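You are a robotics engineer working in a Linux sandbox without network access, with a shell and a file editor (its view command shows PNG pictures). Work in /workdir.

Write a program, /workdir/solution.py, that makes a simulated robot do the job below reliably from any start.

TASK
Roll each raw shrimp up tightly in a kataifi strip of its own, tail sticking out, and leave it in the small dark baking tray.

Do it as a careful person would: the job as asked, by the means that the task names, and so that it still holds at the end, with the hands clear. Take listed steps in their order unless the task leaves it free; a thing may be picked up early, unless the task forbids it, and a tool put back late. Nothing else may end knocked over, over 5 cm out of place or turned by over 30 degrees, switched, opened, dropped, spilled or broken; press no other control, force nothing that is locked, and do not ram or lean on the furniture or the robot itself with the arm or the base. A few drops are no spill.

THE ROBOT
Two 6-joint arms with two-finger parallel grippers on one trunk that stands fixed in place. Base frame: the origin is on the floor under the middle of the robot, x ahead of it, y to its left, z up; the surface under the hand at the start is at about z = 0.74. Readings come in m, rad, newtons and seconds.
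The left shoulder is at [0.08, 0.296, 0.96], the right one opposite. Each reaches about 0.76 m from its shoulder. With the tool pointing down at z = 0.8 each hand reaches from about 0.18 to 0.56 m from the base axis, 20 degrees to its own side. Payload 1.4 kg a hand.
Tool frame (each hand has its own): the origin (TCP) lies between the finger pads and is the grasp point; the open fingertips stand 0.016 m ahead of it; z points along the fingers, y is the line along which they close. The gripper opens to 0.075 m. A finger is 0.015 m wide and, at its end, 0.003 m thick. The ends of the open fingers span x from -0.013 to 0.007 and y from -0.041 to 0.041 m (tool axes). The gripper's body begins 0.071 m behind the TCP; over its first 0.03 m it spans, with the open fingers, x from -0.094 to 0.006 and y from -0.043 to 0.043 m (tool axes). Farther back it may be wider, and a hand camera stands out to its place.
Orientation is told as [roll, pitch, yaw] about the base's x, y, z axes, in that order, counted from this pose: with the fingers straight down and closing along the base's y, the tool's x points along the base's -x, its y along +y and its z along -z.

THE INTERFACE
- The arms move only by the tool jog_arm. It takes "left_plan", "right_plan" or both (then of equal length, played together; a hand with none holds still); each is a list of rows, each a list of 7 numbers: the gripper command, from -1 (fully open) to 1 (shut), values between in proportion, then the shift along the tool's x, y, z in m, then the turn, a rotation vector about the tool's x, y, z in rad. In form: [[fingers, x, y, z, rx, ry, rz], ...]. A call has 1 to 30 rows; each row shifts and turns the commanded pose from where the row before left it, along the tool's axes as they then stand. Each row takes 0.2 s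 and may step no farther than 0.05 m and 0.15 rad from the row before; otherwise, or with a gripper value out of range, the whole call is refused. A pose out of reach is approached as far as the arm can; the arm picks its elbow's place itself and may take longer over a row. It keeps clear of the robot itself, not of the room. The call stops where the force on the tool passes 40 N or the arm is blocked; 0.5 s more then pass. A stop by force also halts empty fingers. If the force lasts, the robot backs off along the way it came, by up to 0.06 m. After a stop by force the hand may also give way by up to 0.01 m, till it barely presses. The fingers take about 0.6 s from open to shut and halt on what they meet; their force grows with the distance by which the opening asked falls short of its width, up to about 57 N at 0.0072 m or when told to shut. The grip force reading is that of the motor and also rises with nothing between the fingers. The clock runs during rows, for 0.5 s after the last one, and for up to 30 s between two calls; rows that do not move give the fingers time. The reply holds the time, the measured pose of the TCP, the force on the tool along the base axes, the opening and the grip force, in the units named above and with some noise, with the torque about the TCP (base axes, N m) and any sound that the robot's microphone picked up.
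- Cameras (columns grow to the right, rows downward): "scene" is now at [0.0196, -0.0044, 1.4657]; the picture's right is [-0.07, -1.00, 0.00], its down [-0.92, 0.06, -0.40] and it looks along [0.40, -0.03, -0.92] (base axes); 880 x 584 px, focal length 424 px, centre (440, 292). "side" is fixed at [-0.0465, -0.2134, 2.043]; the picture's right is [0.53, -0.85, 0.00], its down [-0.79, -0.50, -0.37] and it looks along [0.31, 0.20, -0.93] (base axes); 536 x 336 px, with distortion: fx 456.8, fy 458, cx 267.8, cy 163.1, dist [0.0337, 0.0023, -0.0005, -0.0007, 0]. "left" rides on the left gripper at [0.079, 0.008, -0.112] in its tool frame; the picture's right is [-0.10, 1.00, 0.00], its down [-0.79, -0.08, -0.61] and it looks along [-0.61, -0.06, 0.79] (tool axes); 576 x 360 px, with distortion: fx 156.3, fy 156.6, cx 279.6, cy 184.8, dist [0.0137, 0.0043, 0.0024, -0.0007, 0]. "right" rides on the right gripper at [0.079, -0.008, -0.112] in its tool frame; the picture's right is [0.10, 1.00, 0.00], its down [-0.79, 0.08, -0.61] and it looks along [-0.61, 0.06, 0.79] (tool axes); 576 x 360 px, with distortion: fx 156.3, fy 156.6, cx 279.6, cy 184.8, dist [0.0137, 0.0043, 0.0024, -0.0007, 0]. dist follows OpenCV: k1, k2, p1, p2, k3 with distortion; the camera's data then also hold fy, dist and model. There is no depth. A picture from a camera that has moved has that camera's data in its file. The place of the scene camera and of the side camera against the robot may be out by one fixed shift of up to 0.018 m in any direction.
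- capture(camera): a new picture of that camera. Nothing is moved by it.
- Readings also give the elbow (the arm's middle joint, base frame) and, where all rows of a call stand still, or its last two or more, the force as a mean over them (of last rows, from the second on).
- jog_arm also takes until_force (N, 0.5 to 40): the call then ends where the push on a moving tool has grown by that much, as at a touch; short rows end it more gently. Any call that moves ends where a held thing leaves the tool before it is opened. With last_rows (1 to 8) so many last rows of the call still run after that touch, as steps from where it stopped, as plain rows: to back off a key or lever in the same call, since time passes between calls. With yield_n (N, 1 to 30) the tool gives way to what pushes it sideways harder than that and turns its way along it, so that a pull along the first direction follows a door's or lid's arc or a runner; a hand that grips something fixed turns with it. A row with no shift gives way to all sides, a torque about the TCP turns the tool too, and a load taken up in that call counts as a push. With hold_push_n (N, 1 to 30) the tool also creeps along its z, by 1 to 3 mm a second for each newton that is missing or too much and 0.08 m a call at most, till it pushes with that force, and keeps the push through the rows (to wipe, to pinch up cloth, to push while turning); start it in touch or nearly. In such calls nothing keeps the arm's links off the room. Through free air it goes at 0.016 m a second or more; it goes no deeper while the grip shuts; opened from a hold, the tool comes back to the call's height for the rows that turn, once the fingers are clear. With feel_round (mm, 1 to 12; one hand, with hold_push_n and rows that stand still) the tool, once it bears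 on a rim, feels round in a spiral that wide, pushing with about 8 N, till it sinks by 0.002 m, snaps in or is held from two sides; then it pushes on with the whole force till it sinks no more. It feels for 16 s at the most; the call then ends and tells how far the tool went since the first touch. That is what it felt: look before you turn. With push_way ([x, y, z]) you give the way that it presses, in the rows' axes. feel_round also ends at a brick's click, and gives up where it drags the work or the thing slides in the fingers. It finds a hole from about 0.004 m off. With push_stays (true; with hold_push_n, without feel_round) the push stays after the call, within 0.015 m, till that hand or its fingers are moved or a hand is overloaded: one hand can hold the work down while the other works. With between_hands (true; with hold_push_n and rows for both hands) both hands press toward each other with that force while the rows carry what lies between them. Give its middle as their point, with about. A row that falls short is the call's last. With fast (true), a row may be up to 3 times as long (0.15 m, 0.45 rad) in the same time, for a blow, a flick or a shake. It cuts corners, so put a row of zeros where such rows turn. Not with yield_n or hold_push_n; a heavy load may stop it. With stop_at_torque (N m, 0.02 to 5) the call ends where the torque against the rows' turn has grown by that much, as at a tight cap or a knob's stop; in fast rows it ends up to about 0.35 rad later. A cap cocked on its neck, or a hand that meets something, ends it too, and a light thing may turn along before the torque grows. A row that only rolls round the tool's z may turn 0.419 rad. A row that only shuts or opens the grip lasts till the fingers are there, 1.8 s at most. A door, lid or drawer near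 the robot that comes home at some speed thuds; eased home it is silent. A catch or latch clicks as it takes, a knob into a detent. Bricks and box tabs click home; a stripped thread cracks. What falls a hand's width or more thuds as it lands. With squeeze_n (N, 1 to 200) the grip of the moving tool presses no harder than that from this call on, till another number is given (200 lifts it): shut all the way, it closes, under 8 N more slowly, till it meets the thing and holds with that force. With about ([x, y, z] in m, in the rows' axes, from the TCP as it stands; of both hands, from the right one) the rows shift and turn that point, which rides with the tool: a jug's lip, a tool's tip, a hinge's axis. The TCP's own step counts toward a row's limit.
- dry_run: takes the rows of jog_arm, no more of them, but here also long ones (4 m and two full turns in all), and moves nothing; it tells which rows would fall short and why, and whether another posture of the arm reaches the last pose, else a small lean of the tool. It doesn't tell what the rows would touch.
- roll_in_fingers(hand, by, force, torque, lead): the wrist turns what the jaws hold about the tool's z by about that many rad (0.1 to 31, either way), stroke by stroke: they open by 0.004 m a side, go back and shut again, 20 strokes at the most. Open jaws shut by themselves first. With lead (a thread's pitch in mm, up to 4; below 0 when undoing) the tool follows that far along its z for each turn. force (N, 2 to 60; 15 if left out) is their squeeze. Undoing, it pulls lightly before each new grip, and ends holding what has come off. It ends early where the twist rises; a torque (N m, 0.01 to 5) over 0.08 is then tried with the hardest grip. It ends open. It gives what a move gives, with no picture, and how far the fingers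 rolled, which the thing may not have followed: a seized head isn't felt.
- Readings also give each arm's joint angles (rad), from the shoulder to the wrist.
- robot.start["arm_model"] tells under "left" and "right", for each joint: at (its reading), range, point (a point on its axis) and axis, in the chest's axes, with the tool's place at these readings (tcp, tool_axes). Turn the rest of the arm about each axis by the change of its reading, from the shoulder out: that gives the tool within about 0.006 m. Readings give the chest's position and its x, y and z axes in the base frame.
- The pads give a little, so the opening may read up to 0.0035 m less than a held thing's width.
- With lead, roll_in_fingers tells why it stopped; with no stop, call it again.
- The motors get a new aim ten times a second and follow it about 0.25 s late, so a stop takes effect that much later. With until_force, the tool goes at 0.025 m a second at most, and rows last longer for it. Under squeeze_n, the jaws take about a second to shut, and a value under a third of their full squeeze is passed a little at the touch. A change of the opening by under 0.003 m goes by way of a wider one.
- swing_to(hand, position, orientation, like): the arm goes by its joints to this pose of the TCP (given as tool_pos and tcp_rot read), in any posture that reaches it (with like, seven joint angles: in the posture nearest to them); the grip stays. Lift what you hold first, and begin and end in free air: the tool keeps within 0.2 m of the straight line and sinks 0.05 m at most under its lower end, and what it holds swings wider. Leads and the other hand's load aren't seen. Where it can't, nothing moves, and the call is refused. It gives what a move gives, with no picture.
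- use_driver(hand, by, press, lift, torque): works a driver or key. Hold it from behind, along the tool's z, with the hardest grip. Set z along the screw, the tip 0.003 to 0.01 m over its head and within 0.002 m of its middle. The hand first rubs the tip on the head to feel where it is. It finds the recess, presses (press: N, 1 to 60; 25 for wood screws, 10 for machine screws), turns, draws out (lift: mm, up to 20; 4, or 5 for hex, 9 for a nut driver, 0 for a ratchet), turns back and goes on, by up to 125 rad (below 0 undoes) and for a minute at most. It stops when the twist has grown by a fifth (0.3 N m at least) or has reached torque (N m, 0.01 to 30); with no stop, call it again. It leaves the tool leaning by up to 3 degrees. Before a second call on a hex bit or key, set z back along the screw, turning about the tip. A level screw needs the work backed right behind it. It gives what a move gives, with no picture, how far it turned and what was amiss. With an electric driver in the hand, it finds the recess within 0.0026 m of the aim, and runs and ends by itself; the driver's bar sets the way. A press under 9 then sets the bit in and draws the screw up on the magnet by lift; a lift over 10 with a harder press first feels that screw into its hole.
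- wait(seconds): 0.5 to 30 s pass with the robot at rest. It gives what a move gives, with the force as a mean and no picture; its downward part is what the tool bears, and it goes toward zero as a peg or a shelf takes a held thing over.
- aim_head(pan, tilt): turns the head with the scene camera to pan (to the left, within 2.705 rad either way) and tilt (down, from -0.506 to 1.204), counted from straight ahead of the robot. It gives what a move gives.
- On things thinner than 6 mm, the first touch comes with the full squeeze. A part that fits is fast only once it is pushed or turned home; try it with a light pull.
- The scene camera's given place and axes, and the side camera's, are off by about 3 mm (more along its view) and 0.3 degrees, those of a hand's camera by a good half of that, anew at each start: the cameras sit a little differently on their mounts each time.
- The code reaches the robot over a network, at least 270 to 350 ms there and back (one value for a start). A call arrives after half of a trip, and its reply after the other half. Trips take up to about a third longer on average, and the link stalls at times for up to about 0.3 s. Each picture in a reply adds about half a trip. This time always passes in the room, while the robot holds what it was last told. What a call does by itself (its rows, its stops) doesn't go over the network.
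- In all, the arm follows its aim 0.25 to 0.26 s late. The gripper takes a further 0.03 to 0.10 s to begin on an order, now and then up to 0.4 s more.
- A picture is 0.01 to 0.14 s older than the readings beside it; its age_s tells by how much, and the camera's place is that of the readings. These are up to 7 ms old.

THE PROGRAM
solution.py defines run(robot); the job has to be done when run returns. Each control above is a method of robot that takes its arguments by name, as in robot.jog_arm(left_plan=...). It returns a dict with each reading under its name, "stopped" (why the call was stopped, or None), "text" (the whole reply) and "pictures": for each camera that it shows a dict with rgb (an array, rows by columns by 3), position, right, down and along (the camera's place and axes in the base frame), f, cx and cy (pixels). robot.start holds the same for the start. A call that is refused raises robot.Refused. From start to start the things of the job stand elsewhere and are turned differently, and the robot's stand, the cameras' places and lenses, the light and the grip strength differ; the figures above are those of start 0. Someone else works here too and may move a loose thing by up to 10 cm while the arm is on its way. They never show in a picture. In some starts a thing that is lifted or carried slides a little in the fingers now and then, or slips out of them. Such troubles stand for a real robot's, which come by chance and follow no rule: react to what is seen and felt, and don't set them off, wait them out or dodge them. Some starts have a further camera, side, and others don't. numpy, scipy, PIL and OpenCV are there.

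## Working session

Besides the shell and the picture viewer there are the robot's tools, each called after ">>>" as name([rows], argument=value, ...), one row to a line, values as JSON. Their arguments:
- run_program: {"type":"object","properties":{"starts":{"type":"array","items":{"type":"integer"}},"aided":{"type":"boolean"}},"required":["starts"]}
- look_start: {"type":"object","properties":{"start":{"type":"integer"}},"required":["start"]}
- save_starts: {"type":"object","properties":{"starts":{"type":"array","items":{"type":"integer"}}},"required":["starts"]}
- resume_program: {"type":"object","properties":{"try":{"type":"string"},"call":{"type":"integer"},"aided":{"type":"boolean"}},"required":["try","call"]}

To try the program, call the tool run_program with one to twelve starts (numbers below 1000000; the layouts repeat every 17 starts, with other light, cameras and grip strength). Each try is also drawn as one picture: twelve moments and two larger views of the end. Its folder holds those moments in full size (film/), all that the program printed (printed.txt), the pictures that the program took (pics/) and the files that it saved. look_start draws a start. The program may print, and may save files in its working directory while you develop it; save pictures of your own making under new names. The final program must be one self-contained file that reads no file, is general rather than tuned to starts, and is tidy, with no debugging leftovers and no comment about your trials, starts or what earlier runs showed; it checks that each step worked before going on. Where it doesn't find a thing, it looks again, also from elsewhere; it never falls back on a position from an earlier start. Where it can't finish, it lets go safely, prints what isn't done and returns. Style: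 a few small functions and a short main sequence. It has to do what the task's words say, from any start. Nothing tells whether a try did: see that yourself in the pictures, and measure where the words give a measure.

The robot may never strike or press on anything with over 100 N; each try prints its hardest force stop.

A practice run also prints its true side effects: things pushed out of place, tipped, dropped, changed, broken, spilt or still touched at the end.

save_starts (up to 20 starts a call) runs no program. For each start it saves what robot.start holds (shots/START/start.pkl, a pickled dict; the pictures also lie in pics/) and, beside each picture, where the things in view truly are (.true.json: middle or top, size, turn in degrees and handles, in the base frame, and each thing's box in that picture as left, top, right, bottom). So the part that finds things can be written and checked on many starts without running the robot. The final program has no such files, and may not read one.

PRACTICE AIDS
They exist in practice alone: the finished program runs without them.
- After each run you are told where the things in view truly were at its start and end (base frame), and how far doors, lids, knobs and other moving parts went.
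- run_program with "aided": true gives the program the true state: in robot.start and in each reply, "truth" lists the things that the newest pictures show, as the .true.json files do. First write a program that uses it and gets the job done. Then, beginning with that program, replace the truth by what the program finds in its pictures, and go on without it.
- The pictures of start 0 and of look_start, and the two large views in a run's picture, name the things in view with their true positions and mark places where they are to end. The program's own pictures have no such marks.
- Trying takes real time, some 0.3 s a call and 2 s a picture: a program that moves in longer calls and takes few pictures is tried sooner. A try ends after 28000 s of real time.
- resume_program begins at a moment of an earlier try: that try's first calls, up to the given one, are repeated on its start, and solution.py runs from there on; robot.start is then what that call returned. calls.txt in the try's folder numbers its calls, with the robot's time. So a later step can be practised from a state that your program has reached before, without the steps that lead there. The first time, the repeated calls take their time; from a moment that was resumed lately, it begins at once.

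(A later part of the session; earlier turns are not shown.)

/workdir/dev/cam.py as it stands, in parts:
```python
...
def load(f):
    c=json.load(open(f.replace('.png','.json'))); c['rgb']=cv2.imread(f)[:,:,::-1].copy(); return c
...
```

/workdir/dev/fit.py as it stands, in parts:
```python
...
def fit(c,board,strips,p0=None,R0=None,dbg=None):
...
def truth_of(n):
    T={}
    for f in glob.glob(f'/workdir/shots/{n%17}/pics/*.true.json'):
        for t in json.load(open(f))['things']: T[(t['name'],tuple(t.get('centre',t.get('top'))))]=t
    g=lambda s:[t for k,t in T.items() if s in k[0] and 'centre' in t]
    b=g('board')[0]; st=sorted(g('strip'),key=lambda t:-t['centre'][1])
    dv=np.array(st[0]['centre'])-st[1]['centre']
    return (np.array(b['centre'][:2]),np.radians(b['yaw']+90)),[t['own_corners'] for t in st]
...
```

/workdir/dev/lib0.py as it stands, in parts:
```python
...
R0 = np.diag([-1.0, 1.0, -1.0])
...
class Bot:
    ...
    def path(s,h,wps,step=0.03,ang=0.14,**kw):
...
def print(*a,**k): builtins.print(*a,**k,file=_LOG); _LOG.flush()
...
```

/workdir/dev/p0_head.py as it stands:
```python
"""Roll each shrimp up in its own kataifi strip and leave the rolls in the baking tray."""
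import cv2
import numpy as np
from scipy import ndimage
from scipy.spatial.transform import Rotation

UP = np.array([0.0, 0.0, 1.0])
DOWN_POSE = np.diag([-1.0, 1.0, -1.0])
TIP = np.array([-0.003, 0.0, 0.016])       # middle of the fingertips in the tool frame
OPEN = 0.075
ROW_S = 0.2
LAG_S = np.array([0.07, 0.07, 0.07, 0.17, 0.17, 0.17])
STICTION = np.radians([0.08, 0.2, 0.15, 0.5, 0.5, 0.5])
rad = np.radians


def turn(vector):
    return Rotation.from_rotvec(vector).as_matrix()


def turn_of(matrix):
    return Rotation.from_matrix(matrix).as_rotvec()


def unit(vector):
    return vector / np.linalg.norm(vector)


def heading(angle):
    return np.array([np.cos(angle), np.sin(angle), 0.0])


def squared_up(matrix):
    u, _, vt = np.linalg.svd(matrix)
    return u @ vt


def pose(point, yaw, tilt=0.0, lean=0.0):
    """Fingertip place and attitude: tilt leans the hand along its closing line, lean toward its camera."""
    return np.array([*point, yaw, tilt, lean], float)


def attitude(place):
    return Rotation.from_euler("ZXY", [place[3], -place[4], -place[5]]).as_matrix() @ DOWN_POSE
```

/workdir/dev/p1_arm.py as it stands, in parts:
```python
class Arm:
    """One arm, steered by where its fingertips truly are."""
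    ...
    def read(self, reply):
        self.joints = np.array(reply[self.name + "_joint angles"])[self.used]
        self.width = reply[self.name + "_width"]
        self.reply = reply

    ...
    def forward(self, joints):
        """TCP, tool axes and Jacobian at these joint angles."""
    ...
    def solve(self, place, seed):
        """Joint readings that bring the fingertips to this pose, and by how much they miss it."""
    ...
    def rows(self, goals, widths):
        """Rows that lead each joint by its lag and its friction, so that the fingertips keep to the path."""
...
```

```bash
cd /workdir; cat dev/fit.py dev/cam.py dev/fake.py dev/see.sh dev/mont.py
```

```text
import sys,glob,json,pickle; sys.path.insert(0,'/workdir/dev')
from cam import *
from lib0 import rv,lg,unit,Kin,rot,Z
from scipy.spatial import cKDTree
from scipy.ndimage import map_coordinates
CAM={'left':(np.array([0.079,0.008,-0.112]),np.array([[-0.10,1.00,0],[-0.79,-0.08,-0.61],[-0.61,-0.06,0.79]]).T)}
def Kof(c): return np.array([[c['f'],0,c['cx']],[0,c.get('fy',c['f']),c['cy']],[0,0,1]]),np.array(c.get('dist',[0]*5),float)
def camR(c):
    u,_,vt=np.linalg.svd(np.array([c['right'],c['down'],c['along']]).T); return u@vt
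def wood_edges(c):
    I=cv2.GaussianBlur(c['rgb'].astype(np.float32),(0,0),1.0)+3
    a=np.log(I[...,0]/I[...,1]); lum=I.mean(2)
    ok=lum>22
    lo=np.percentile(a[lum>60],20); hi=np.percentile(a[lum>40],92); th=lo+0.55*(hi-lo)
    m=((a>th)&ok).astype(np.uint8); m=cv2.morphologyEx(m,cv2.MORPH_OPEN,np.ones((3,3)))
    cs,_=cv2.findContours(m,cv2.RETR_LIST,cv2.CHAIN_APPROX_NONE)
    s=cv2.GaussianBlur(m.astype(np.float32),(0,0),2.0); gy,gx=np.gradient(s)
    p=np.vstack([k[:,0] for k in cs if len(k)>40])[::2]
    p=p[(p[:,0]>4)&(p[:,1]>4)&(p[:,0]<a.shape[1]-5)&(p[:,1]<a.shape[0]-5)]
    n=-np.c_[gx[p[:,1],p[:,0]],gy[p[:,1],p[:,0]]]; n/=np.linalg.norm(n,axis=1)[:,None]+1e-9
    t=np.arange(-5,5.1,0.5); q=p[:,None]+t[None,:,None]*n[:,None]
    A=map_coordinates(a,[q[...,1],q[...,0]],order=1,mode='nearest'); Lm=map_coordinates(lum,[q[...,1],q[...,0]],order=1,mode='nearest')
    hi_,lo_=A[:,:4].mean(1),A[:,-4:].mean(1); good=(hi_-lo_>0.12)&(Lm[:,-4:].mean(1)>35)
    R=map_coordinates(I[...,0],[q[...,1],q[...,0]],order=1,mode='nearest');G_=map_coordinates(I[...,1],[q[...,1],q[...,0]],order=1,mode='nearest')
    X=R-G_*np.exp(lo_)[:,None]
    fr=np.clip(X/np.maximum(X[:,2:6].mean(1),1e-3)[:,None],0,1); off=fr[:,4:-2].sum(1)*0.5-3.25
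    p=(p+off[:,None]*n)[good]; n=n[good]
    K,d=Kof(c); un=lambda p: cv2.undistortPoints(p[:,None].astype(np.float64),K,d)[:,0]
    x=un(p); nn=un(p+n)-x; nn/=np.linalg.norm(nn,axis=1)[:,None]
    return x,nn,p
def segs(board,strips,cpos):
    ctr,yaw=board; Rz=rv([0,0,yaw]); k=[np.r_[ctr,0]+Rz@[x*.13,y*.15,0] for x,y in((-1,-1),(1,-1),(1,1),(-1,1))]
    S=[]
    for i in range(4):
        a,b=k[i],k[(i+1)%4]; out=unit(np.cross(b-a,Z)); z=0.7405 if (cpos-a)@out>0 else 0.7612
        S.append((a+z*Z,b+z*Z,out,1.0))
    for s in strips:
        s=np.array(s,float); s[:,2]=0.763; m=s.mean(0)
        for i in (1,2,3):
            a,b=s[i],s[(i+1)%4]; out=unit(np.cross(b-a,Z)); out*=np.sign((m-a)@out); S.append((a,b,out,0.35))
    return S
def fit(c,board,strips,p0=None,R0=None,dbg=None):
    x,n,pix=wood_edges(c); f=c['f']
    pr,Rr=np.array(c['position']),camR(c); p=pr if p0 is None else p0; R=Rr if R0 is None else R0
    for sig in (25,25,18,12,8,5,4,3,2,2,1.5,1.5):
        S=segs(board,strips,p); rays=np.c_[x,np.ones(len(x))]@R.T
        best=np.full(len(x),1e9); J=np.zeros((len(x),6)); res=np.zeros(len(x)); W=np.zeros(len(x))
        for a,b,out,w in S:
            N=np.cross(a-p,b-p); N*=np.sign(N@out)if abs(N@out)>1e-9 else 1; Nc=R.T@N; sc=np.hypot(*Nc[:2])
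            r=f*(rays@N)/sc; cosn=n@Nc[:2]/sc
            t=(a[2]-p[2])/np.minimum(rays[:,2],-1e-3); Q=p+rays*t[:,None]; s=(Q-a)@(b-a)/((b-a)@(b-a)); L=np.linalg.norm(b-a)
            mg=sig*1.0e-3/L
            cost=np.where((cosn>0.85)&(s>-mg)&(s<1+mg),np.abs(r),1e9); k=cost<best; best[k]=cost[k]; res[k]=r[k]; W[k]=w
            Jr=np.cross(rays,N)*f/sc
            sg=np.sign(np.cross(a-p,b-p)@N); Jp=sg*np.cross(rays,b-a)*f/sc
            J[k]=np.c_[Jp,Jr][k]
        w=W**2/(1+(res/sig)**2)**2*(best<1e8)/max(1,sig/1.5)**2/8
        Pm=np.diag([1/0.015**2]*3+[1/0.1**2]*3); e=np.r_[p-pr,lg(R@Rr.T)]
        H=J.T@(J*w[:,None])+Pm; d=-np.linalg.solve(H,J.T@(w*res)+Pm@e)
        p=p+d[:3]; R=rv(d[3:])@R
    inl=(best<2.5); 
    if dbg is not None:
        im=cv2.resize(c['rgb'],None,fx=1.5,fy=1.5); c2=dict(c,position=p,right=R[:,0],down=R[:,1],along=R[:,2])
        for a,b,_,_ in S:
            P=np.linspace(a,b,30); P=P[(P-p)@R[:,2]>0.4*np.linalg.norm(P-p,axis=1)]
            if len(P)>1: cv2.polylines(im,[(proj(c2,P)*1.5+0.75).astype(np.int32)],False,(0,255,0),1)
        for q,i in zip(pix,inl): im[int(q[1]*1.5+.75),int(q[0]*1.5+.75)]=(0,255,255) if i else (255,0,255)
        dbg.append(im)
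    return p,R,inl.sum(),np.linalg.inv(H)
def truth_of(n):
    T={}
    for f in glob.glob(f'/workdir/shots/{n%17}/pics/*.true.json'):
        for t in json.load(open(f))['things']: T[(t['name'],tuple(t.get('centre',t.get('top'))))]=t
    g=lambda s:[t for k,t in T.items() if s in k[0] and 'centre' in t]
    b=g('board')[0]; st=sorted(g('strip'),key=lambda t:-t['centre'][1])
    dv=np.array(st[0]['centre'])-st[1]['centre']
    return (np.array(b['centre'][:2]),np.radians(b['yaw']+90)),[t['own_corners'] for t in st]
if __name__=='__main__':
    from mont import mont; from PIL import Image
    run=sys.argv[1]; n=int(run.split('start')[1]); board,strips=truth_of(n); dbg=[]
    st=pickle.load(open(f'shots/{n%17}/start.pkl','rb')); K=Kin(st['arm_model']['left'],np.array(st['chest position']))
    c0=st['pictures']['left']; Rt=rot(st['left_tcp_rot']); Rc=Rt.T@camR(c0); pc=Rt.T@(np.array(c0['position'])-st['left_tool_pos'])
    q=np.array(st['left_joint angles'])
    for f in sorted(glob.glob(run+'/pics/*left.png'))[1:int(sys.argv[2])]:
        c=load(f); p,R,ni,C=fit(c,board,strips,dbg=dbg)
        Rr=camR(c)@Rc.T; tr=np.array(c['position'])-Rr@pc; Rt=R@Rc.T; tt=p-Rt@pc
        qr,_=K.ik(tr,Rr,[0.5,0.8,0,1.5,0.8,1.5,0]); qt,_=K.ik(tt,Rt,qr); i=K.idx
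        print(f[-12:-9],ni,'tcp',tr.round(3),'d',((tt-tr)*1000).round(1),'rot',np.degrees(lg(Rt@Rr.T)).round(1),'q',np.degrees(qr[i]).round(0),'dq',np.degrees(qt-qr)[i].round(1))
    mont([Image.fromarray(i[:420,60:804]) for i in dbg[:6]],'v/a.png',2)
import json,numpy as np,cv2
def load(f):
    c=json.load(open(f.replace('.png','.json'))); c['rgb']=cv2.imread(f)[:,:,::-1].copy(); return c
def proj(c,P):
    P=np.atleast_2d(P)-c['position']; X=np.c_[P@c['right'],P@c['down'],P@c['along']]
    K=np.array([[c['f'],0,c['cx']],[0,c.get('fy',c['f']),c['cy']],[0,0,1]])
    return cv2.projectPoints(X,np.zeros(3),np.zeros(3),K,np.array(c.get('dist',[0]*5),float))[0][:,0]
"""kinematic stand-in for the robot: catches slips of the pen before a real run"""
import pickle,sys,json,glob,os,numpy as np
from scipy.spatial.transform import Rotation as Rot
sys.path.insert(0,'/workdir/dev'); from lib0 import Kin,rot,rv,rpy_of
class Fake:
    class Refused(Exception): pass
    def __init__(s,n):
        s.start=pickle.load(open(f'/workdir/shots/{n}/start.pkl','rb')); T={}
        for f in glob.glob(f'/workdir/shots/{n}/pics/*.true.json'):
            for t in json.load(open(f))['things']: T[(t['name'],tuple(t.get('centre',t.get('top'))))]=t
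        s.start['truth']=list(T.values()); s.st=dict(s.start); s.t=0
        s.K={h:Kin(s.start['arm_model'][h],np.array(s.start['chest position'])) for h in('left','right')}
        s.c={h:(np.array(s.start[h+'_tool_pos']),rot(s.start[h+'_tcp_rot'])) for h in s.K}
    def jog_arm(s,left_plan=None,right_plan=None,**kw):
        for h,pl in(('left',left_plan),('right',right_plan)):
            if pl is None: continue
            assert 1<=len(pl)<=30; p,R=s.c[h]; q=s.st[h+'_joint angles']
            for r in pl:
                assert -1<=r[0]<=1 and np.linalg.norm(r[1:4])<=0.05 and np.linalg.norm(r[4:])<=0.15,r
                p=p+R@r[1:4]; R=R@rv(r[4:]); q,e=s.K[h].ik(p,R,q)
                if e>1e-3: print('UNREACH',h,p,e)
            s.c[h]=p,R; s.st.update({h+'_joint angles':list(q),h+'_tool_pos':list(p),h+'_tcp_rot':list(rpy_of(R)),h+'_width':max(0.02 if r[0]==1 else 0,(1-r[0])/2*0.075)}); s.t+=0.2*len(pl)+0.8
        s.st['time_s']=s.t; s.st['text']=''; return dict(s.st)
    def capture(s,camera):
        c=dict(s.start['pictures'][camera])
        if camera in s.c:
            p0,R0=np.array(s.start[camera+'_tool_pos']),rot(s.start[camera+'_tcp_rot']); p,R=s.c[camera]; Q=R@R0.T
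            c['position']=p+Q@(c['position']-p0)
            for k in('right','down','along'): c[k]=Q@c[k]
        return {'pictures':{camera:c},'truth':s.start['truth'],'text':'','stopped':None}
    def aim_head(s,**k): return dict(s.st)
    def wait(s,**k): return dict(s.st)
if __name__=='__main__':
    os.makedirs('/tmp/f',exist_ok=True); os.chdir('/tmp/f')
    for n in sys.argv[1:]:
        g={}; exec(open('/workdir/solution.py').read(),g); r=Fake(int(n)); g['run'](r); print(n,'time',r.t)
cd /workdir; R=$1; cat $R/log.txt | cut -c1-200 | sed -E 's/ +/ /g; s/eR=\[[^]]*\] //; s/left //'; tail -1 $R/calls.txt
python3 dev/mont.py v/a.png ${2:-6} ${3:-2} ${4:-200,80,360,230} $(ls $R/pics/*${5:-left}.png | grep -v /000_)
import sys
from PIL import Image, ImageDraw
def mont(files,out,cols=2,scale=1.0,crop=None,label=True):
    ims=[]
    for f in files:
        im=Image.open(f).convert('RGB') if isinstance(f,str) else f
        if crop: im=im.crop(crop)
        im=im.resize((int(im.width*scale),int(im.height*scale)),Image.BICUBIC)
        if label and isinstance(f,str): ImageDraw.Draw(im).text((3,3),f.split('/')[-1],fill=(0,255,0))
        ims.append(im)
    w=max(i.width for i in ims);h=max(i.height for i in ims)
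    W=Image.new('RGB',(w*cols,h*((len(ims)+cols-1)//cols)))
    for j,im in enumerate(ims): W.paste(im,((j%cols)*w,(j//cols)*h))
    W.save(out)
if __name__=='__main__':
    out,cols,scale,crop=sys.argv[1:5]
    mont(sys.argv[5:],out,int(cols),float(scale),None if crop=='-' else tuple(map(int,crop.split(','))))
```

View /workdir/start0/pics/000_scene.png

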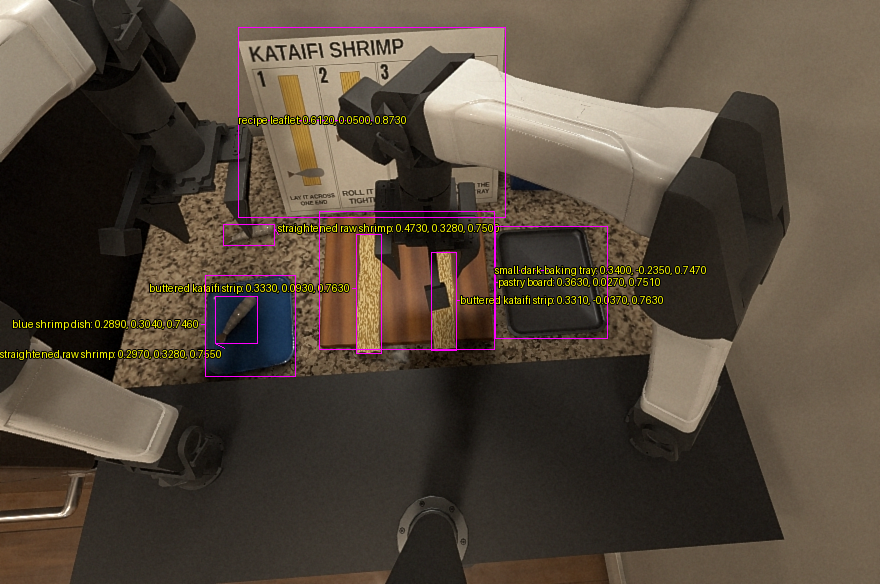

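```bash
cd /workdir; cat dev/old/e10.py; ls shots shots/0 shots/0/pics; cat shots/0/pics/*scene*.true.json | head -c 3500
```

```text
def run(robot):
    b=Bot(robot); L='left'; s=robot.start; K=Kin(s['arm_model'][L],np.array(s['chest position'])); u=np.array([1.0,0,0]); out=[]
    b.go('right',[0.28,-0.30,1.01],rot([0,0,0]),step=0.05)
    b.go(L,[0.33,0.15,0.90],ori(u,-10,15),step=0.05)
    q,_=K.ik(*b.cmd[L],s['left_joint angles']); q0=q.copy()
    def play(qs,tag,**kw):
        nonlocal q
        p,R=b.cmd[L]; rows=[]
        for x in qs:
            p1,R1=K.fk(x); rows.append([-1.0,*map(float,R.T@(p1-p)),*map(float,lg(R.T@R1))]); p,R=p1,R1
        r=[robot.jog_arm(left_plan=rows,**kw)]; b.take(r[0]); b.cmd[L]=(p,R)
        r.append(robot.wait(seconds=0.5))
        if r[0]['stopped'] or 'short' in r[0]['text']: print(tag,r[0]['text']); b.take(r[1]); b.cmd[L]=b.pose(L)
        out.append((tag,np.array([q]+list(qs)),[(x['time_s'],x['left_joint angles'],x['left_wrist_force'],x['left_tool_pos'],x['left_tcp_rot']) for x in r],r[0]['stopped'])); q=qs[-1]
        pickle.dump(out,open('id.pkl','wb'))
    for j in (0,1,3,4,5,6):
        for v,n in ((0.015,6),(0.05,3),(0.1,2)):
            e=np.eye(7)[j]*(1 if j not in(1,) else -1)
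            play([q0+e*v*k for k in range(1,n+1)],f'j{j} {v}')
            play([q0+e*v*k for k in range(n-1,-1,-1)],f'j{j} {-v}')
    for j in (4,5,6):
        e=np.eye(7)[j]*(-1 if j==4 else 1); v=0.3
        play([q0+e*v*k for k in (1,2)],f'j{j} fast',fast=True); play([q0+e*v*k for k in (1,0)],f'j{j} -fast',fast=True)
    P=np.array([0.36,0.13,0.84]); ph=-10
    b.go(L,P,ori(u,-10,15)); q,_=K.ik(*b.cmd[L],q)
    for tgt,st in ((30,8),(-35,8),(30,4),(-35,4),(-20,4),(0,4),(15,4),(30,4),(15,4),(0,4),(-20,4),(-35,4),(-20,8),(0,8),(15,8),(30,8),(15,8),(0,8),(-20,8),(-35,8)):
        n=int(np.ceil(abs(tgt-ph)/st)); qs=[]; x=q
        for a in np.linspace(ph,tgt,n+1)[1:]: x,_=K.ik(P,ori(u,a,15),x); qs.append(x)
        play(qs,f'tilt {tgt} {st}'); ph=tgt
shots:
0
1
10
11
12
13
14
15
16
2
3
4
5
6
7
8
9

shots/0:
pics
start.pkl

shots/0/pics:
000_left.json
000_left.png
000_left.true.json
000_right.json
000_right.png
000_right.true.json
000_scene.json
000_scene.png
000_scene.true.json
000_side.json
000_side.png
000_side.true.json
{"time_s": 0.0, "things": [{"name": "small dark baking tray", "top": [0.34, -0.235, 0.744], "size": [0.156, 0.196], "yaw": -90.0}, {"name": "buttered kataifi strip", "centre": [0.333, 0.093, 0.763], "corners": [[0.449, 0.074, 0.763], [0.449, 0.109, 0.763], [0.219, 0.114, 0.761], [0.218, 0.074, 0.761]], "top_z": 0.763, "own_corners": [[0.219, 0.114, 0.761], [0.218, 0.074, 0.761], [0.449, 0.074, 0.763], [0.449, 0.109, 0.763]], "lies_open": 1.0, "box": [356, 234, 381, 353]}, {"name": "buttered kataifi strip", "centre": [0.331, -0.037, 0.763], "corners": [[0.445, -0.058, 0.763], [0.448, -0.019, 0.763], [0.216, -0.017, 0.761], [0.217, -0.054, 0.761]], "top_z": 0.763, "own_corners": [[0.216, -0.017, 0.761], [0.217, -0.054, 0.761], [0.445, -0.058, 0.763], [0.448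, -0.019, 0.763]], "lies_open": 1.0, "box": [431, 252, 456, 350]}, {"name": "straightened raw shrimp", "centre": [0.297, 0.328, 0.755], "size": [0.095, 0.023, 0.02], "yaw": -34.0, "tilt": 0, "foot_top_z": [0.745, 0.765], "box": [215, 296, 257, 343]}, {"name": "straightened raw shrimp", "centre": [0.473, 0.328, 0.75], "size": [0.095, 0.023, 0.02], "yaw": -76.0, "tilt": 0, "foot_top_z": [0.74, 0.76], "box": [223, 224, 274, 245]}, {"name": "pastry board", "centre": [0.363, 0.027, 0.751], "size": [0.3, 0.26, 0.022], "yaw": -91.0, "tilt": 0, "foot_top_z": [0.74, 0.762], "box": [319, 211, 494, 349]}, {"name": "blue shrimp dish", "centre": [0.289, 0.304, 0.746], "size": [0.15, 0.17, 0.012], "yaw": -83.0, "tilt": 0, "foot_top_z": [0.74, 0.752], "box": [205, 275, 295, 376]}, {"name": "small dark baking tray", "centre": [0.34, -0.235, 0.747], "size": [0.17, 0.21, 0.014], "yaw": -90.0, "tilt": 0, "foot_top_z": [0.74, 0.754], "box": [495, 226, 607, 338]}, {"name": "recipe leaflet", "centre": [0.612, 0.05, 0.873], "size": [0.42, 0.193, 0.265], "yaw": -89.0, "tilt": 0, "foot_top_z": [0.74, 1.005], "box": [238, 27, 505, 217]}]}
```

```bash
cd /workdir; cat > dev/cal1.py <<'EOF'
import sys,pickle,numpy as np; sys.path.insert(0,'/workdir/dev')
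from fit import *
exec(open('/workdir/dev/p0_head.py').read()); exec(open('/workdir/dev/p1_arm.py').read())
np.set_printoptions(precision=2,suppress=True,linewidth=200)
class Rb: pass
out={}
for n in (2,7,10,13,15):
    data=pickle.load(open(f'runs/013_start{n}/data.pkl','rb')); rb=Rb(); rb.start=pickle.load(open(f'shots/{n}/start.pkl','rb'))
    board,strips=truth_of(n)
    for name in ('left','right'):
        a=Arm(rb,name); rows=[]; dq=np.zeros(6)
        for nm,q,pic,tr,w in data:
            if nm!=name: continue
            pt,ax,_=a.forward(q+dq); p0=pt+ax@a.mount[0]; R0=ax@a.mount[1]
            try: p,R,ni,C=fit(pic,board,strips,p0,R0)
            except Exception as e: print('fail',e); continue
            pt,ax,J=a.forward(q); axt=R@a.mount[1].T; ptt=p-axt@a.mount[0]
            d=np.linalg.solve(J,np.r_[ptt-pt,turn_of(axt@ax.T)])
            if not rows: dq=d
            rows.append((q,p,R,C,ni,w,pic))
            print(n,name,len(rows),ni,'q',np.degrees(q).round(0),'dq',np.degrees(d).round(1),'dtip',((ptt+axt@TIP-pt-ax@TIP)*1000).round(1),'sd',(np.sqrt(np.diag(C))[:3]*1000).round(1))
        out[n,name]=rows
pickle.dump(out,open('/tmp/cal1.pkl','wb'))
EOF
python3 dev/cal1.py > /tmp/cal1.txt; grep -E '^(13|7) ' /tmp/cal1.txt | sed -E 's/ +/ /g'
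```

```text
7 left 1 525 q [ 41. 47. 57. 68. 78. -54.] dq [-1.4 3.7 -5.8 7.1 1.2 -2.5] dtip [ 4.1 18.7 -4.1] sd [4.8 1.6 1.6]
7 left 2 554 q [ 41. 49. 69. 52. 78. -53.] dq [-1.7 3.3 -5.7 7.6 0.8 -3. ] dtip [ 4.9 20. -3.2] sd [3.1 0.7 0.9]
7 left 3 426 q [ 50. 32. 112. 0. 103. -54.] dq [-2.1 1.6 -2.2 5.3 -0.1 -2.7] dtip [ 7.4 20.2 -11.1] sd [2.6 1. 2.3]
7 left 4 437 q [ 50. 32. 112. 0. 103. -54.] dq [-2.2 1.5 -2.3 5.4 -0.3 -2.7] dtip [ 7.6 20.4 -10.7] sd [2.5 1. 2.3]
7 left 5 519 q [ 43. 41. 84. 39. 84. -52.] dq [-1.9 2.5 -4.2 6.7 0.5 -2.9] dtip [ 5.3 20.2 -4.6] sd [3.1 0.8 1.4]
7 left 6 460 q [ 33. 58. 56. 54. 68. -59.] dq [-1.4 3.8 -6.9 8. 1. -2.5] dtip [ 2.9 18.1 -4.9] sd [3.9 0.8 1.1]
7 left 7 359 q [ 58. 35. 112. 3. 118. -46.] dq [-1.9 1.3 -0.1 1.9 -0.2 -3.7] dtip [ 7.3 18.7 -10.4] sd [1.8 1.1 3.3]
7 left 8 238 q [ 4. 50. 57. 73. 90. 27.] dq [ 0.2 1. -2.5 3.5 1.7 0.4] dtip [-5.3 4. 3.8] sd [12.1 4.7 6.2]
7 left 9 125 q [ 5. 53. 66. 61. 90. 27.] dq [ 0.1 0.7 -1.7 2.9 1.5 0.6] dtip [-4.8 3.8 2.4] sd [13.2 8.4 8.2]
7 left 10 61 q [ 25. 27. 98. 55. 89. -22.] dq [-0.5 2. -1.2 1.9 0.6 -0.2] dtip [-3.1 6.9 -5.7] sd [10.5 4.5 14.2]
7 left 11 19 q [ 24. 32. 104. 44. 89. -22.] dq [ 0.2 1.7 -1. 1.3 1.8 0.6] dtip [-2.1 5.8 -5.2] sd [15. 14.2 13.9]
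7 right 1 532 q [ 22. 26. 91. 56. 76. -63.] dq [-1.6 0.3 -1.4 2.6 -0.7 0.1] dtip [-0.8 -9.4 3.8] sd [5.1 1.4 1.5]
7 right 2 503 q [ 22. 31. 100. 42. 76. -62.] dq [-1.1 -0.8 0.6 0.9 -0.5 0.1] dtip [-3.3 -7.9 2.7] sd [3.7 0.9 1.1]
7 right 3 456 q [ 31. 15. 139. -11. 97. -60.] dq [-0.8 -0.1 -0. 1.3 -0. 0.9] dtip [-2.4 -7.2 -3. ] sd [2.2 0.9 2.4]
7 right 4 525 q [ 18. 50. 70. 73. 68. -66.] dq [-1. -0.2 -0.2 1.1 -0.3 0.4] dtip [-0.3 -6.2 4. ] sd [3.5 0.8 0.8]
7 right 5 459 q [ 31. 15. 139. -11. 97. -60.] dq [-0.8 -0.1 0.3 0.8 -0.1 0.8] dtip [-2.8 -7.1 -3.2] sd [2.2 0.9 2.3]
7 right 6 522 q [ 24. 24. 112. 28. 82. -61.] dq [-0.9 -0.9 1. 0.3 -0.2 0.7] dtip [-3.8 -7.3 0.9] sd [3.2 0.9 1.5]
7 right 7 512 q [ 18. 50. 71. 72. 68. -67.] dq [-1. -0.2 -0.3 1.1 -0.3 0.4] dtip [-0.1 -5.9 3.9] sd [3.5 0.8 0.8]
7 right 8 532 q [ 15. 40. 88. 42. 67. -68.] dq [-1.1 0.2 -0.9 2.1 -0.5 0.4] dtip [-2.1 -7.8 1.5] sd [3.3 0.6 1. ]
7 right 9 384 q [ 41. 17. 142. -13. 114. -52.] dq [-0.8 -0.1 0.3 0.8 -0.5 0.4] dtip [-2.1 -6.1 -3. ] sd [1.6 1.4 3. ]
7 right 10 460 q [ 28. 34. 82. 65. 89. -57.] dq [-0.5 -0.3 -0.4 1.5 -0.3 1.2] dtip [-3.5 -4.2 3.9] sd [6. 1.8 1.8]
7 right 11 72 q [ -6. 33. 96. 51. 90. -97.] dq [-0.2 1.2 -2.2 2.8 -0.4 1. ] dtip [-2.2 -0.3 0.7] sd [15. 10.7 14.1]
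7 right 12 84 q [ -5. 51. 63. 65. 90. -95.] dq [-0.8 2.1 -4.2 3.7 -0.7 0.4] dtip [-0.9 -4.3 1.2] sd [13. 9.3 14.1]
13 left 1 466 q [ 21. 11. 111. 53. 75. -71.] dq [ 0.7 -5.1 4. -5.1 -0.1 2.5] dtip [ 3. -6.4 10.6] sd [4.7 1.6 1.5]
13 left 2 510 q [ 21. 18. 120. 37. 75. -71.] dq [ 0.7 -5.4 4.9 -5.7 -0.2 2.2] dtip [ 2.1 -6. 10.8] sd [3.4 0.8 1. ]
13 left 3 472 q [ 30. 1. 156. -15. 92. -67.] dq [ 2.1 -7.9 3.8 -1.2 1.2 3. ] dtip [-6.9 -6.2 24.1] sd [2. 1. 2.2]
13 left 4 530 q [ 18. 37. 95. 65. 70. -74.] dq [ 0.2 -5.4 6.8 -8.1 -0.4 1.5] dtip [ 3.5 -3.7 -0.1] sd [3.3 0.7 0.5]
13 left 5 481 q [ 31. 1. 156. -15. 93. -67.] dq [ 2. -7.7 3.8 -1.4 1.2 3.1] dtip [-6.5 -5.6 23.8] sd [2. 1. 2.1]
13 left 6 505 q [ 23. 11. 130. 24. 79. -68.] dq [ 0.9 -5.9 4.7 -5. 0. 2.6] dtip [ 0.1 -6.2 14.7] sd [3. 0.8 1.5]
13 left 7 514 q [ 18. 36. 95. 64. 70. -74.] dq [ 0.2 -5.3 6.7 -8.1 -0.4 1.5] dtip [ 4. -3.9 0.4] sd [3.4 0.7 0.5]
13 left 8 539 q [ 13. 29. 107. 38. 65. -78.] dq [ 0.3 -5.8 7.1 -8. 0.1 1.9] dtip [ 1.3 -2.1 10.2] sd [3.2 0.6 0.8]
13 left 9 469 q [ 44. 5. 161. -21. 112. -56.] dq [ 5.6 -6.1 4.2 -2.7 3.4 5.6] dtip [-13.8 -13.8 17.9] sd [1. 1. 2.5]
13 left 10 504 q [ 29. 18. 105. 58. 89. -63.] dq [ 1.9 -4.7 4.1 -5.4 -0.2 3.4] dtip [ -0.4 -13.7 6.8] sd [5. 1.8 1.6]
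13 left 11 31 q [ -8. 13. 115. 51. 90. -49.] dq [ 0.8 -1.5 0.6 -3.7 1.3 2.3] dtip [14.8 0.9 3.9] sd [14.1 10.1 13.5]
13 left 12 53 q [ -8. 19. 122. 39. 90. -49.] dq [ 0.9 -5.2 4.9 -7.3 0.8 0.6] dtip [12.2 -0.6 5.9] sd [10.7 6.4 14. ]
13 left 13 59 q [ -6. 26. 98. 56. 90. -92.] dq [-0. -1.4 2. -4.3 -0.5 -0.3] dtip [ 9.6 -0.5 -0.4] sd [13.8 11.5 13.7]
13 left 14 29 q [ -6. 31. 105. 44. 90. -91.] dq [ 0.1 -2.2 3.1 -5. -0.7 -1. ] dtip [ 8.3 -2.5 1.2] sd [13.6 11.9 13.3]
13 right 1 489 q [ 49. 39. 71. 59. 80. -39.] dq [-1.6 1.5 -2.2 5.3 -0.4 0.8] dtip [ -2.1 -19.1 -2.7] sd [5.7 1.5 1.4]
13 right 2 491 q [ 49. 43. 81. 44. 80. -38.] dq [-1.5 0.3 -0.1 3.8 -0.3 0.6] dtip [ -3.3 -20.3 -3.2] sd [4.3 0.9 0.9]
13 right 3 443 q [ 61. 32. 111. 6. 113. -38.] dq [-1.6 1.3 0.1 2.7 -0.9 0.3] dtip [ 0.9 -18.7 -15.9] sd [2.7 1. 2. ]
13 right 4 471 q [ 43. 60. 50. 73. 65. -43.] dq [-1.2 -0.8 1.1 2.5 0.7 1.6] dtip [ -2.7 -17.5 4. ] sd [4.8 0.9 0.9]
13 right 5 432 q [ 61. 31. 112. 5. 112. -38.] dq [-1.7 1.2 0.2 2.6 -0.9 0.4] dtip [ 1.3 -19.4 -15.6] sd [2.7 1.1 2.1]
13 right 6 453 q [ 52. 37. 91. 34. 89. -37.] dq [-1.4 0.4 -0. 3.6 -0.4 0.4] dtip [ -3.1 -19.8 -6.2] sd [4.7 1.4 1.4]
13 right 7 465 q [ 43. 61. 50. 73. 65. -43.] dq [-1. -1.2 1.9 1.9 0.8 1.6] dtip [ -4. -17.1 3.6] sd [4.8 0.9 0.8]
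13 right 8 505 q [ 41. 47. 78. 37. 72. -45.] dq [-1.9 2.1 -3.6 6.6 -1.3 0.4] dtip [ -1.8 -18.3 -5.5] sd [3.6 0.7 1.3]
13 right 9 354 q [ 68. 38. 105. 16. 125. -28.] dq [-2.1 0.9 0.9 1.5 -1.4 -0.1] dtip [ 5. -20.3 -13.5] sd [1.7 1.4 2.7]
13 right 10 419 q [ 52. 57. 42. 82. 89. -36.] dq [-1.1 2.2 -3.5 5.3 0.3 1.9] dtip [ -2.2 -16.3 -0.3] sd [7.4 2.7 1.8]
13 right 11 33 q [ 28. 21. 115. 45. 90. -62.] dq [-0.7 3.1 -3.4 4. -0.5 2.4] dtip [-3.6 -3.5 -3.3] sd [15. 13.6 14.1]
13 right 12 40 q [ 23. 35. 92. 53. 90. -67.] dq [-0.2 2.9 -3.9 4.1 -0.1 2.5] dtip [-2.7 -1.6 -2.9] sd [15. 12.5 14.1]
```

```bash
cd /workdir; cat > dev/cal2.py <<'EOF'
import sys,pickle,numpy as np; sys.path.insert(0,'/workdir/dev')
from scipy.optimize import least_squares
exec(open('/workdir/dev/p0_head.py').read()); exec(open('/workdir/dev/p1_arm.py').read())
np.set_printoptions(precision=1,suppress=True,linewidth=200)
class Rb: pass
D=pickle.load(open('/tmp/cal1.pkl','rb'))
mode=sys.argv[1]
for (n,name),rows in D.items():
    rb=Rb(); rb.start=pickle.load(open(f'shots/{n}/start.pkl','rb')); a=Arm(rb,name)
    rows=[r for r in rows if r[4]>300]
    if len(rows)<6: continue
    def model(x,q):
        pt,ax,J=a.forward(q); g=J[2]/0.3
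        pt,ax,J=a.forward(q+x[:6]+(x[12:18]*g if 'g' in mode else 0)+(x[21:27]*(q-rows[1][0]) if 's' in mode else 0))
        if 'b' in mode: pt=pt+x[18:21]
        return pt,ax,pt+ax@(a.mount[0]+x[6:9]),ax@turn(x[9:12])@a.mount[1]
    sd=np.r_[[0.06]*6,[0.0015]*3,[0.003]*3,[0.02]*6,[0.003]*3,[0.02]*6]
    def res(x):
        o=[x/sd]
        for q,p,R,C,ni,w,pic in rows:
            _,_,pm,Rm=model(x,q); I=np.linalg.inv(C)-np.diag([1/0.015**2]*3+[1/0.1**2]*3)
            o.append(np.linalg.cholesky(I+1e-6*np.eye(6)).T@np.r_[pm-p,turn_of(Rm@R.T)])
        return np.concatenate(o)
    s=least_squares(res,np.zeros(27)); x=s.x
    E=[]
    for q,p,R,C,ni,w,pic in rows:
        pt,ax,pm,Rm=model(x,q); tip=pt+ax@TIP; tm=p+R@Rm.T@(tip-pm); E.append(np.r_[(tm-tip)*1000,np.degrees(turn_of(R@Rm.T))])
    E=np.array(E)
    print(n,name,'cost %.0f'%s.cost,'dq',np.degrees(x[:6]),'mnt',x[6:9]*1000,np.degrees(x[9:12]),'g',np.degrees(x[12:18]),'b',x[18:21]*1000,'s',x[21:]*100,'\n     rms',np.sqrt((E**2).mean(0)),'max',np.abs(E).max(0))
EOF
for m in x g gb sb; do echo == $m; python3 dev/cal2.py $m | sed -E 's/ +/ /g; s/g \[0. 0. 0. 0. 0. 0.\]//; s/s \[0. 0. 0. 0. 0. 0.\]//; s/b \[0. 0. 0.\]//' | paste - - | cut -c1-260; done
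```

```text
== x
2 left cost 185 dq [ 0.5 0.6 -0.3 -0.8 0.9 -3.5] mnt [ 0. 2. -6.3] [ 0.3 -0.5 -0. ]    	 rms [2.7 1.2 1.8 0.3 0.8 0.5] max [4.3 2.7 2.5 0.4 1.1 0.7]
2 right cost 134 dq [-0.2 0. -0.2 -0.6 1. -1.2] mnt [ 0.4 5.9 -5. ] [ 0.3 -0.2 -0.2]    	 rms [1.8 0.9 1.6 0.2 0.7 0.3] max [4.1 1.7 3. 0.4 1.1 0.5]
7 left cost 199 dq [-2.7 0.7 -0.6 4.5 0.6 -3.6] mnt [-11. -0.5 2. ] [-0.2 0.2 0. ]    	 rms [1.9 1.2 1.1 0.9 0.6 0.5] max [2.5 2.4 2.1 1.7 0.9 1.2]
7 right cost 143 dq [-1.6 0.2 -0.1 1. -0.3 -0. ] mnt [-4.4 4.3 -1.9] [ 0.3 -0.1 -0.1]    	 rms [1.3 1.2 1.1 0.2 0.5 0.3] max [2.4 2.8 2.4 0.5 1. 0.5]
10 left cost 387 dq [-2.6 0.3 1. 2.2 -1.1 -1.1] mnt [-7.5 -0.8 0. ] [-0.9 -0. 0. ]    	 rms [2.1 1.3 0.8 0.7 0.8 0.4] max [4.6 3. 1.5 1.5 1.3 0.9]
10 right cost 611 dq [-2.6 0.1 0. 2.5 -1.8 -3.4] mnt [-9.1 -0.4 2.9] [1.2 0.6 0. ]    	 rms [2. 1.9 1.8 0.8 0.6 0.4] max [3.5 3.7 3.2 1.5 1.5 0.9]
13 left cost 1315 dq [ 1.8 -0.8 2.3 -8.4 2.7 4. ] mnt [ 4.7 -7.9 -9.7] [ 2. -1.8 0.2]    	 rms [3.4 1.5 4.7 1.2 0.9 0.2] max [5.6 4.3 8.8 2.3 1.8 0.5]
13 right cost 340 dq [-3.2 1. -0.3 4.2 -0.9 -0.7] mnt [-11. 7.4 -1.9] [ 0.6 -0. -0.2]    	 rms [1.7 1.4 1.4 1. 0.9 0.5] max [3.5 2.8 2.4 2.1 1.7 0.7]
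15 left cost 476 dq [-1.5 -0.3 0.6 2.9 3. -0.7] mnt [-14.5 -2.9 3.2] [-0.8 -0.3 0.1]    	 rms [3.2 1.5 1.6 0.4 1.2 0.5] max [4.8 3.3 4.1 0.8 1.6 0.9]
15 right cost 363 dq [-4.2 1. -0.9 3.8 -2.6 -1.6] mnt [-12.8 3.2 3. ] [ 0.4 -0.5 -0.1]    	 rms [2.7 2.1 1.6 0.9 1. 0.5] max [4.9 4.2 3.3 1.6 1.6 0.9]
== g
2 left cost 137 dq [ 0.5 -1.6 -0.3 -1.3 0.8 -3.4] mnt [-0.8 1.6 -1.8] [ 0.1 -0.1 -0. ] g [-0. -0.5 -1.7 1.4 -2.6 1.8]   	 rms [1.8 1. 1.5 0.3 0.5 0.4] max [2.8 1.6 3.2 0.5 0.9 0.7]
2 right cost 86 dq [ 0.1 -2.7 1. -0.7 1.2 -1. ] mnt [1.3 2.1 0.2] [ 0.2 -0.1 -0.1] g [-0. -1. -0.1 -1. -3.2 0.7]   	 rms [1.5 0.9 1.4 0.3 0.5 0.2] max [3.4 1.5 2.6 0.6 0.9 0.5]
7 left cost 65 dq [-1.2 5.9 -3.7 5.1 1.3 -2.2] mnt [1.6 1.1 4.4] [-0.2 -0.1 -0. ] g [-0. 3.1 -1.6 -1.8 -0.9 1.1]   	 rms [2.2 1. 1.4 0.6 0.8 0.4] max [2.9 1.8 2.2 1. 1.2 0.9]
7 right cost 70 dq [-1. -1.4 -0. 1.4 -0.2 0.5] mnt [-0.1 0.7 1.6] [ 0.1 -0. -0. ] g [-0. -0.6 -0. -1.5 -1.9 -0.1]   	 rms [1.2 1.2 0.7 0.2 0.4 0.2] max [2.8 2.6 1.5 0.3 0.8 0.4]
10 left cost 191 dq [-2. 2.2 0.8 2.3 0. -0.3] mnt [-3.4 -1.2 6.6] [-0.4 -0.4 0. ] g [-0. 2.3 -0.5 -1.5 -3.1 2.7]   	 rms [3.5 1.2 1.3 0.4 1.4 0.4] max [7.2 2.8 3.5 0.7 2.5 1.1]
10 right cost 256 dq [-1. -0.5 0.3 2.8 -0.6 -1.8] mnt [-0.9 -2.8 11. ] [ 0.7 -0.1 0.1] g [-0. 1.1 0.1 -2.9 -3.5 0.4]   	 rms [3.1 1.7 1.3 0.3 1.1 0.3] max [5.1 4.1 3.2 0.8 1.8 0.6]
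13 left cost 569 dq [ 0.2 -0.9 2.8 -8.6 0.3 1.9] mnt [ -6.3 -5.1 -19.2] [ 0.5 -0.3 0.1] g [ 0. -1. -0.6 3.7 -0.5 3.9]   	 rms [4.1 1.2 2.5 0.7 1.5 0.2] max [6.2 2.2 3.8 1.2 2.6 0.4]
13 right cost 132 dq [-2.2 2.6 -1.1 4.8 -0.3 0.3] mnt [-3.2 3.4 8.2] [ 0.4 -0.2 -0.1] g [-0. 2.1 -0.9 -2.4 -4.6 1.5]   	 rms [1.5 1.5 1.3 0.5 0.7 0.3] max [3.6 3.9 2.8 1.2 1.9 0.6]
15 left cost 182 dq [ 0.2 3. -2.6 3.9 3.4 0.9] mnt [ 0. -0.5 7. ] [-0.2 -0.2 0. ] g [ 0. 2.1 -1.2 -2.7 -0.9 3.5]   	 rms [3.5 1.5 1.3 0.3 1.2 0.4] max [5.7 4.2 2.1 0.4 2.1 0.7]
15 right cost 126 dq [-2.5 1. -2.5 4.5 -2.6 0.1] mnt [-0.2 -2. 7.1] [ 0.1 -0.1 0.1] g [-0. 0.5 -0.9 -2.5 -1.4 2.5]   	 rms [2.9 1.5 0.9 0.6 0.9 0.3] max [5.3 3.4 1.8 0.9 1.5 0.7]
== gb
2 left cost 101 dq [-0.3 0.5 -2.1 -1.3 0.8 -3.9] mnt [-0. 0.7 0.2] [ 0.3 0. -0. ] g [ 0. 0.3 -2.3 1. -2. 2.7] b [-8.2 -2.3 1.7]  	 rms [1.1 1. 0.7 0.2 0.3 0.2] max [2. 1.9 1.2 0.3 0.7 0.4]
2 right cost 78 dq [ 0. -3.5 0.7 0. 1.2 -1.2] mnt [0.7 0.4 0.4] [ 0.2 -0.1 -0. ] g [-0. -1.2 0.2 -1.3 -2.6 1. ] b [-3.4 -0.4 -5.6]  	 rms [1. 0.9 1. 0.3 0.3 0.2] max [2.2 1.8 1.7 0.5 0.6 0.5]
7 left cost 44 dq [-0.6 3.5 -2.1 4.6 1.3 -1.6] mnt [ 1. -0.4 0.5] [-0. -0.1 0. ] g [ 0. 1.9 -1.4 -0.3 -1. 0.8] b [ 9.9 0.7 -1.6]  	 rms [1.2 0.6 1.1 0.3 0.4 0.3] max [1.5 1.2 1.7 0.5 0.7 0.7]
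7 right cost 67 dq [-1.1 -2.7 0.9 1.7 -0.1 0.4] mnt [ 0.7 -0.4 0.7] [ 0. -0.1 0. ] g [-0. -1.1 0.5 -1.6 -2.2 -0.1] b [ 1. 3.1 -3.9]  	 rms [1.2 1.2 0.7 0.2 0.4 0.2] max [3.1 2.6 1.6 0.3 0.9 0.4]
10 left cost 105 dq [-0.6 1. 1.4 1.5 -0.4 0.9] mnt [ 0. -0.5 -0. ] [-0. -0.2 0. ] g [-0. 0.9 -0.4 -0.3 -1.6 1.9] b [12.7 1.3 0.6]  	 rms [1.8 0.8 0.8 0.4 0.4 0.3] max [3.4 1.3 1.4 0.8 1. 0.6]
10 right cost 184 dq [-0.6 -2.4 2.6 1.7 -0.5 -1.4] mnt [-1.9 -2.9 3.6] [ 0.4 -0.1 0.1] g [-0. -0. 0.2 -0.9 -3.5 -0.5] b [10.8 3.6 -3.2]  	 rms [1.6 1.3 1.2 0.3 0.6 0.3] max [3. 2.3 2.2 0.5 1. 0.7]
13 left cost 211 dq [-0.3 1.6 -1.1 -6.7 0.2 1.4] mnt [ 0.3 -3.2 -3.3] [-0. -0.3 0.1] g [-0. 0.7 -0.9 -0.3 -0.9 5.5] b [-24.4 1.8 6.8]  	 rms [1.4 1.1 1.3 0.2 0.5 0.3] max [2.6 1.9 2.6 0.3 0.7 0.5]
13 right cost 67 dq [-0.9 -0.7 1.1 4.4 -0.7 1.5] mnt [-1.2 3.5 0.9] [ 0.2 -0.1 -0.1] g [ 0. 0.1 0.3 -1.6 -3.3 0.5] b [14.2 -1.4 -3.8]  	 rms [2.2 1. 1.2 0.3 0.9 0.3] max [4.4 2.4 1.9 0.7 1.6 0.6]
15 left cost 127 dq [ 0.8 2.2 -1.1 2.9 3.3 1.4] mnt [ 1.7 -1.6 2. ] [ 0. -0.2 0. ] g [ 0. 1.2 -0.9 -1.3 -0.6 2. ] b [10.6 -0.8 3.8]  	 rms [1.2 1. 0.6 0.2 0.4 0.3] max [2. 2.6 1.2 0.4 0.8 0.5]
15 right cost 73 dq [-1.7 -1.3 0.3 3.7 -2.6 0.8] mnt [-0.8 -1.2 2.2] [ 0. -0.1 0. ] g [ 0. -0.7 0.2 -1.5 -1.8 1.9] b [12.5 -1.4 -0.8]  	 rms [1. 1. 0.8 0.2 0.3 0.2] max [1.9 2.1 1.5 0.4 0.7 0.4]
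== sb
2 left cost 90 dq [-0.2 -1.8 1.8 -1.2 0.8 -3.7] mnt [ 2.5 -1.8 1.2] [0.3 0. 0.1] g [ 0. -0. -0. 0. 0. -0.] b [-0.7 -8.1 -2.8] s [ 4.2 0.6 -0.7 -1.2 -0. -1.2] 	 rms [1. 1.1 0.9 0.2 0.3 0.2] max [2. 1.9 1.7 0.4 0.5 0.3]
2 right cost 76 dq [-0.2 -3.6 2.4 -0.6 1.3 -1.3] mnt [ 2.5 1.8 -1.4] [ 0.2 -0.2 -0.1] g [-0. -0. 0. -0. 0. 0.] b [ 1.5 4.9 -9.4] s [-0.1 -0.6 -2.5 -2.7 -2.4 -2.2] 	 rms [0.8 0.9 1.2 0.2 0.2 0.2] max [1.6 2. 3. 0.4 0.4 0.5]
7 left cost 47 dq [-0.9 -0. 0. 4.4 1.4 -1.9] mnt [ 0.1 -0. 0.7] [ 0. -0.1 0. ]  b [ 9.3 -1.3 -2.6] s [-0.3 -1.7 -0.2 -0.2 -1.4 -2.3] 	 rms [1.3 0.7 1.2 0.3 0.5 0.3] max [1.7 1.2 2. 0.6 0.7 0.6]
7 right cost 67 dq [-1.4 -2.3 1.6 1.3 0. 0.1] mnt [ 1.7 0.8 -1.4] [-0. -0.2 -0. ] g [ 0. 0. -0. -0. 0. -0.] b [ 3.4 7.4 -7.3] s [-1. -0.5 -1.9 -2.1 -2.3 -2.3] 	 rms [1.6 1.2 1.2 0.2 0.6 0.2] max [3.6 2.7 3.1 0.4 1.3 0.3]
10 left cost 106 dq [-0.7 0.9 0.7 1.8 -0.6 0.7] mnt [-0.2 1.4 -2.2] [-0.1 -0.4 -0. ] g [ 0. -0. -0. -0. 0. -0.] b [9.7 3.3 0.6] s [-2.3 -1.9 -0.2 0.1 -1.5 -2.7] 	 rms [2. 0.8 0.9 0.4 0.4 0.2] max [4. 1.8 1.8 0.8 0.8 0.5]
10 right cost 158 dq [-1. -1.3 1.8 1.2 -0.6 -1.7] mnt [-1.3 -2.6 0.9] [ 0.2 -0.1 0.1] g [ 0. -0. 0. -0. -0. -0.] b [ 6.9 4.1 -3. ] s [-3.8 -2.4 -1. -0.6 -4. -5.7] 	 rms [1.9 1.3 1.6 0.3 0.7 0.3] max [3.6 2.4 3.4 0.5 1. 0.6]
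13 left cost 237 dq [-0.9 -1.3 1.2 -6.4 0. 0.8] mnt [-0.4 -0.9 -5.6] [-0. -0.3 0. ] g [ 0. -0. -0. -0. 0. -0.] b [-21.2 -3.3 -0.9] s [ 1.1 0. -0.8 -0.9 -0.6 -2.8] 	 rms [1.5 1.3 1.7 0.2 0.6 0.2] max [2.9 2.5 3.3 0.4 1. 0.4]
13 right cost 60 dq [-1. -0. 0.1 4.4 -0.7 1.2] mnt [-1.5 2.4 -0.2] [ 0.3 -0.1 -0.1] g [ 0. -0. 0. 0. 0. -0.] b [10.6 -3. -2.6] s [-1.9 -2.2 -1.1 -1.4 -3.1 -2.8] 	 rms [2.1 1.1 1.4 0.4 0.9 0.3] max [3.6 2.9 2.5 1. 1.4 0.7]
15 left cost 132 dq [ 0.5 -0.2 -0.3 3.7 3.3 1.1] mnt [0.7 0.6 0.1] [ 0.1 -0.3 -0. ] g [ 0. 0. -0. 0. -0. -0.] b [ 8.9 -2.2 -3. ] s [-1.6 -1.1 -0.7 -1.5 -1. -3.7] 	 rms [1.1 1.2 0.6 0.2 0.4 0.3] max [2. 3.1 1.5 0.4 0.7 0.5]
15 right cost 74 dq [-2. -1.3 1.3 3.5 -2.5 0.6] mnt [-0. -0.3 -0.1] [ 0.1 -0.2 0. ] g [ 0. -0. -0. 0. -0. -0.] b [14.3 3.1 -5.2] s [-1. -0.6 -1.6 -1.9 -2. -2.9] 	 rms [1.1 1. 1. 0.2 0.4 0.3] max [1.9 2.2 2.8 0.4 0.6 0.6]
```

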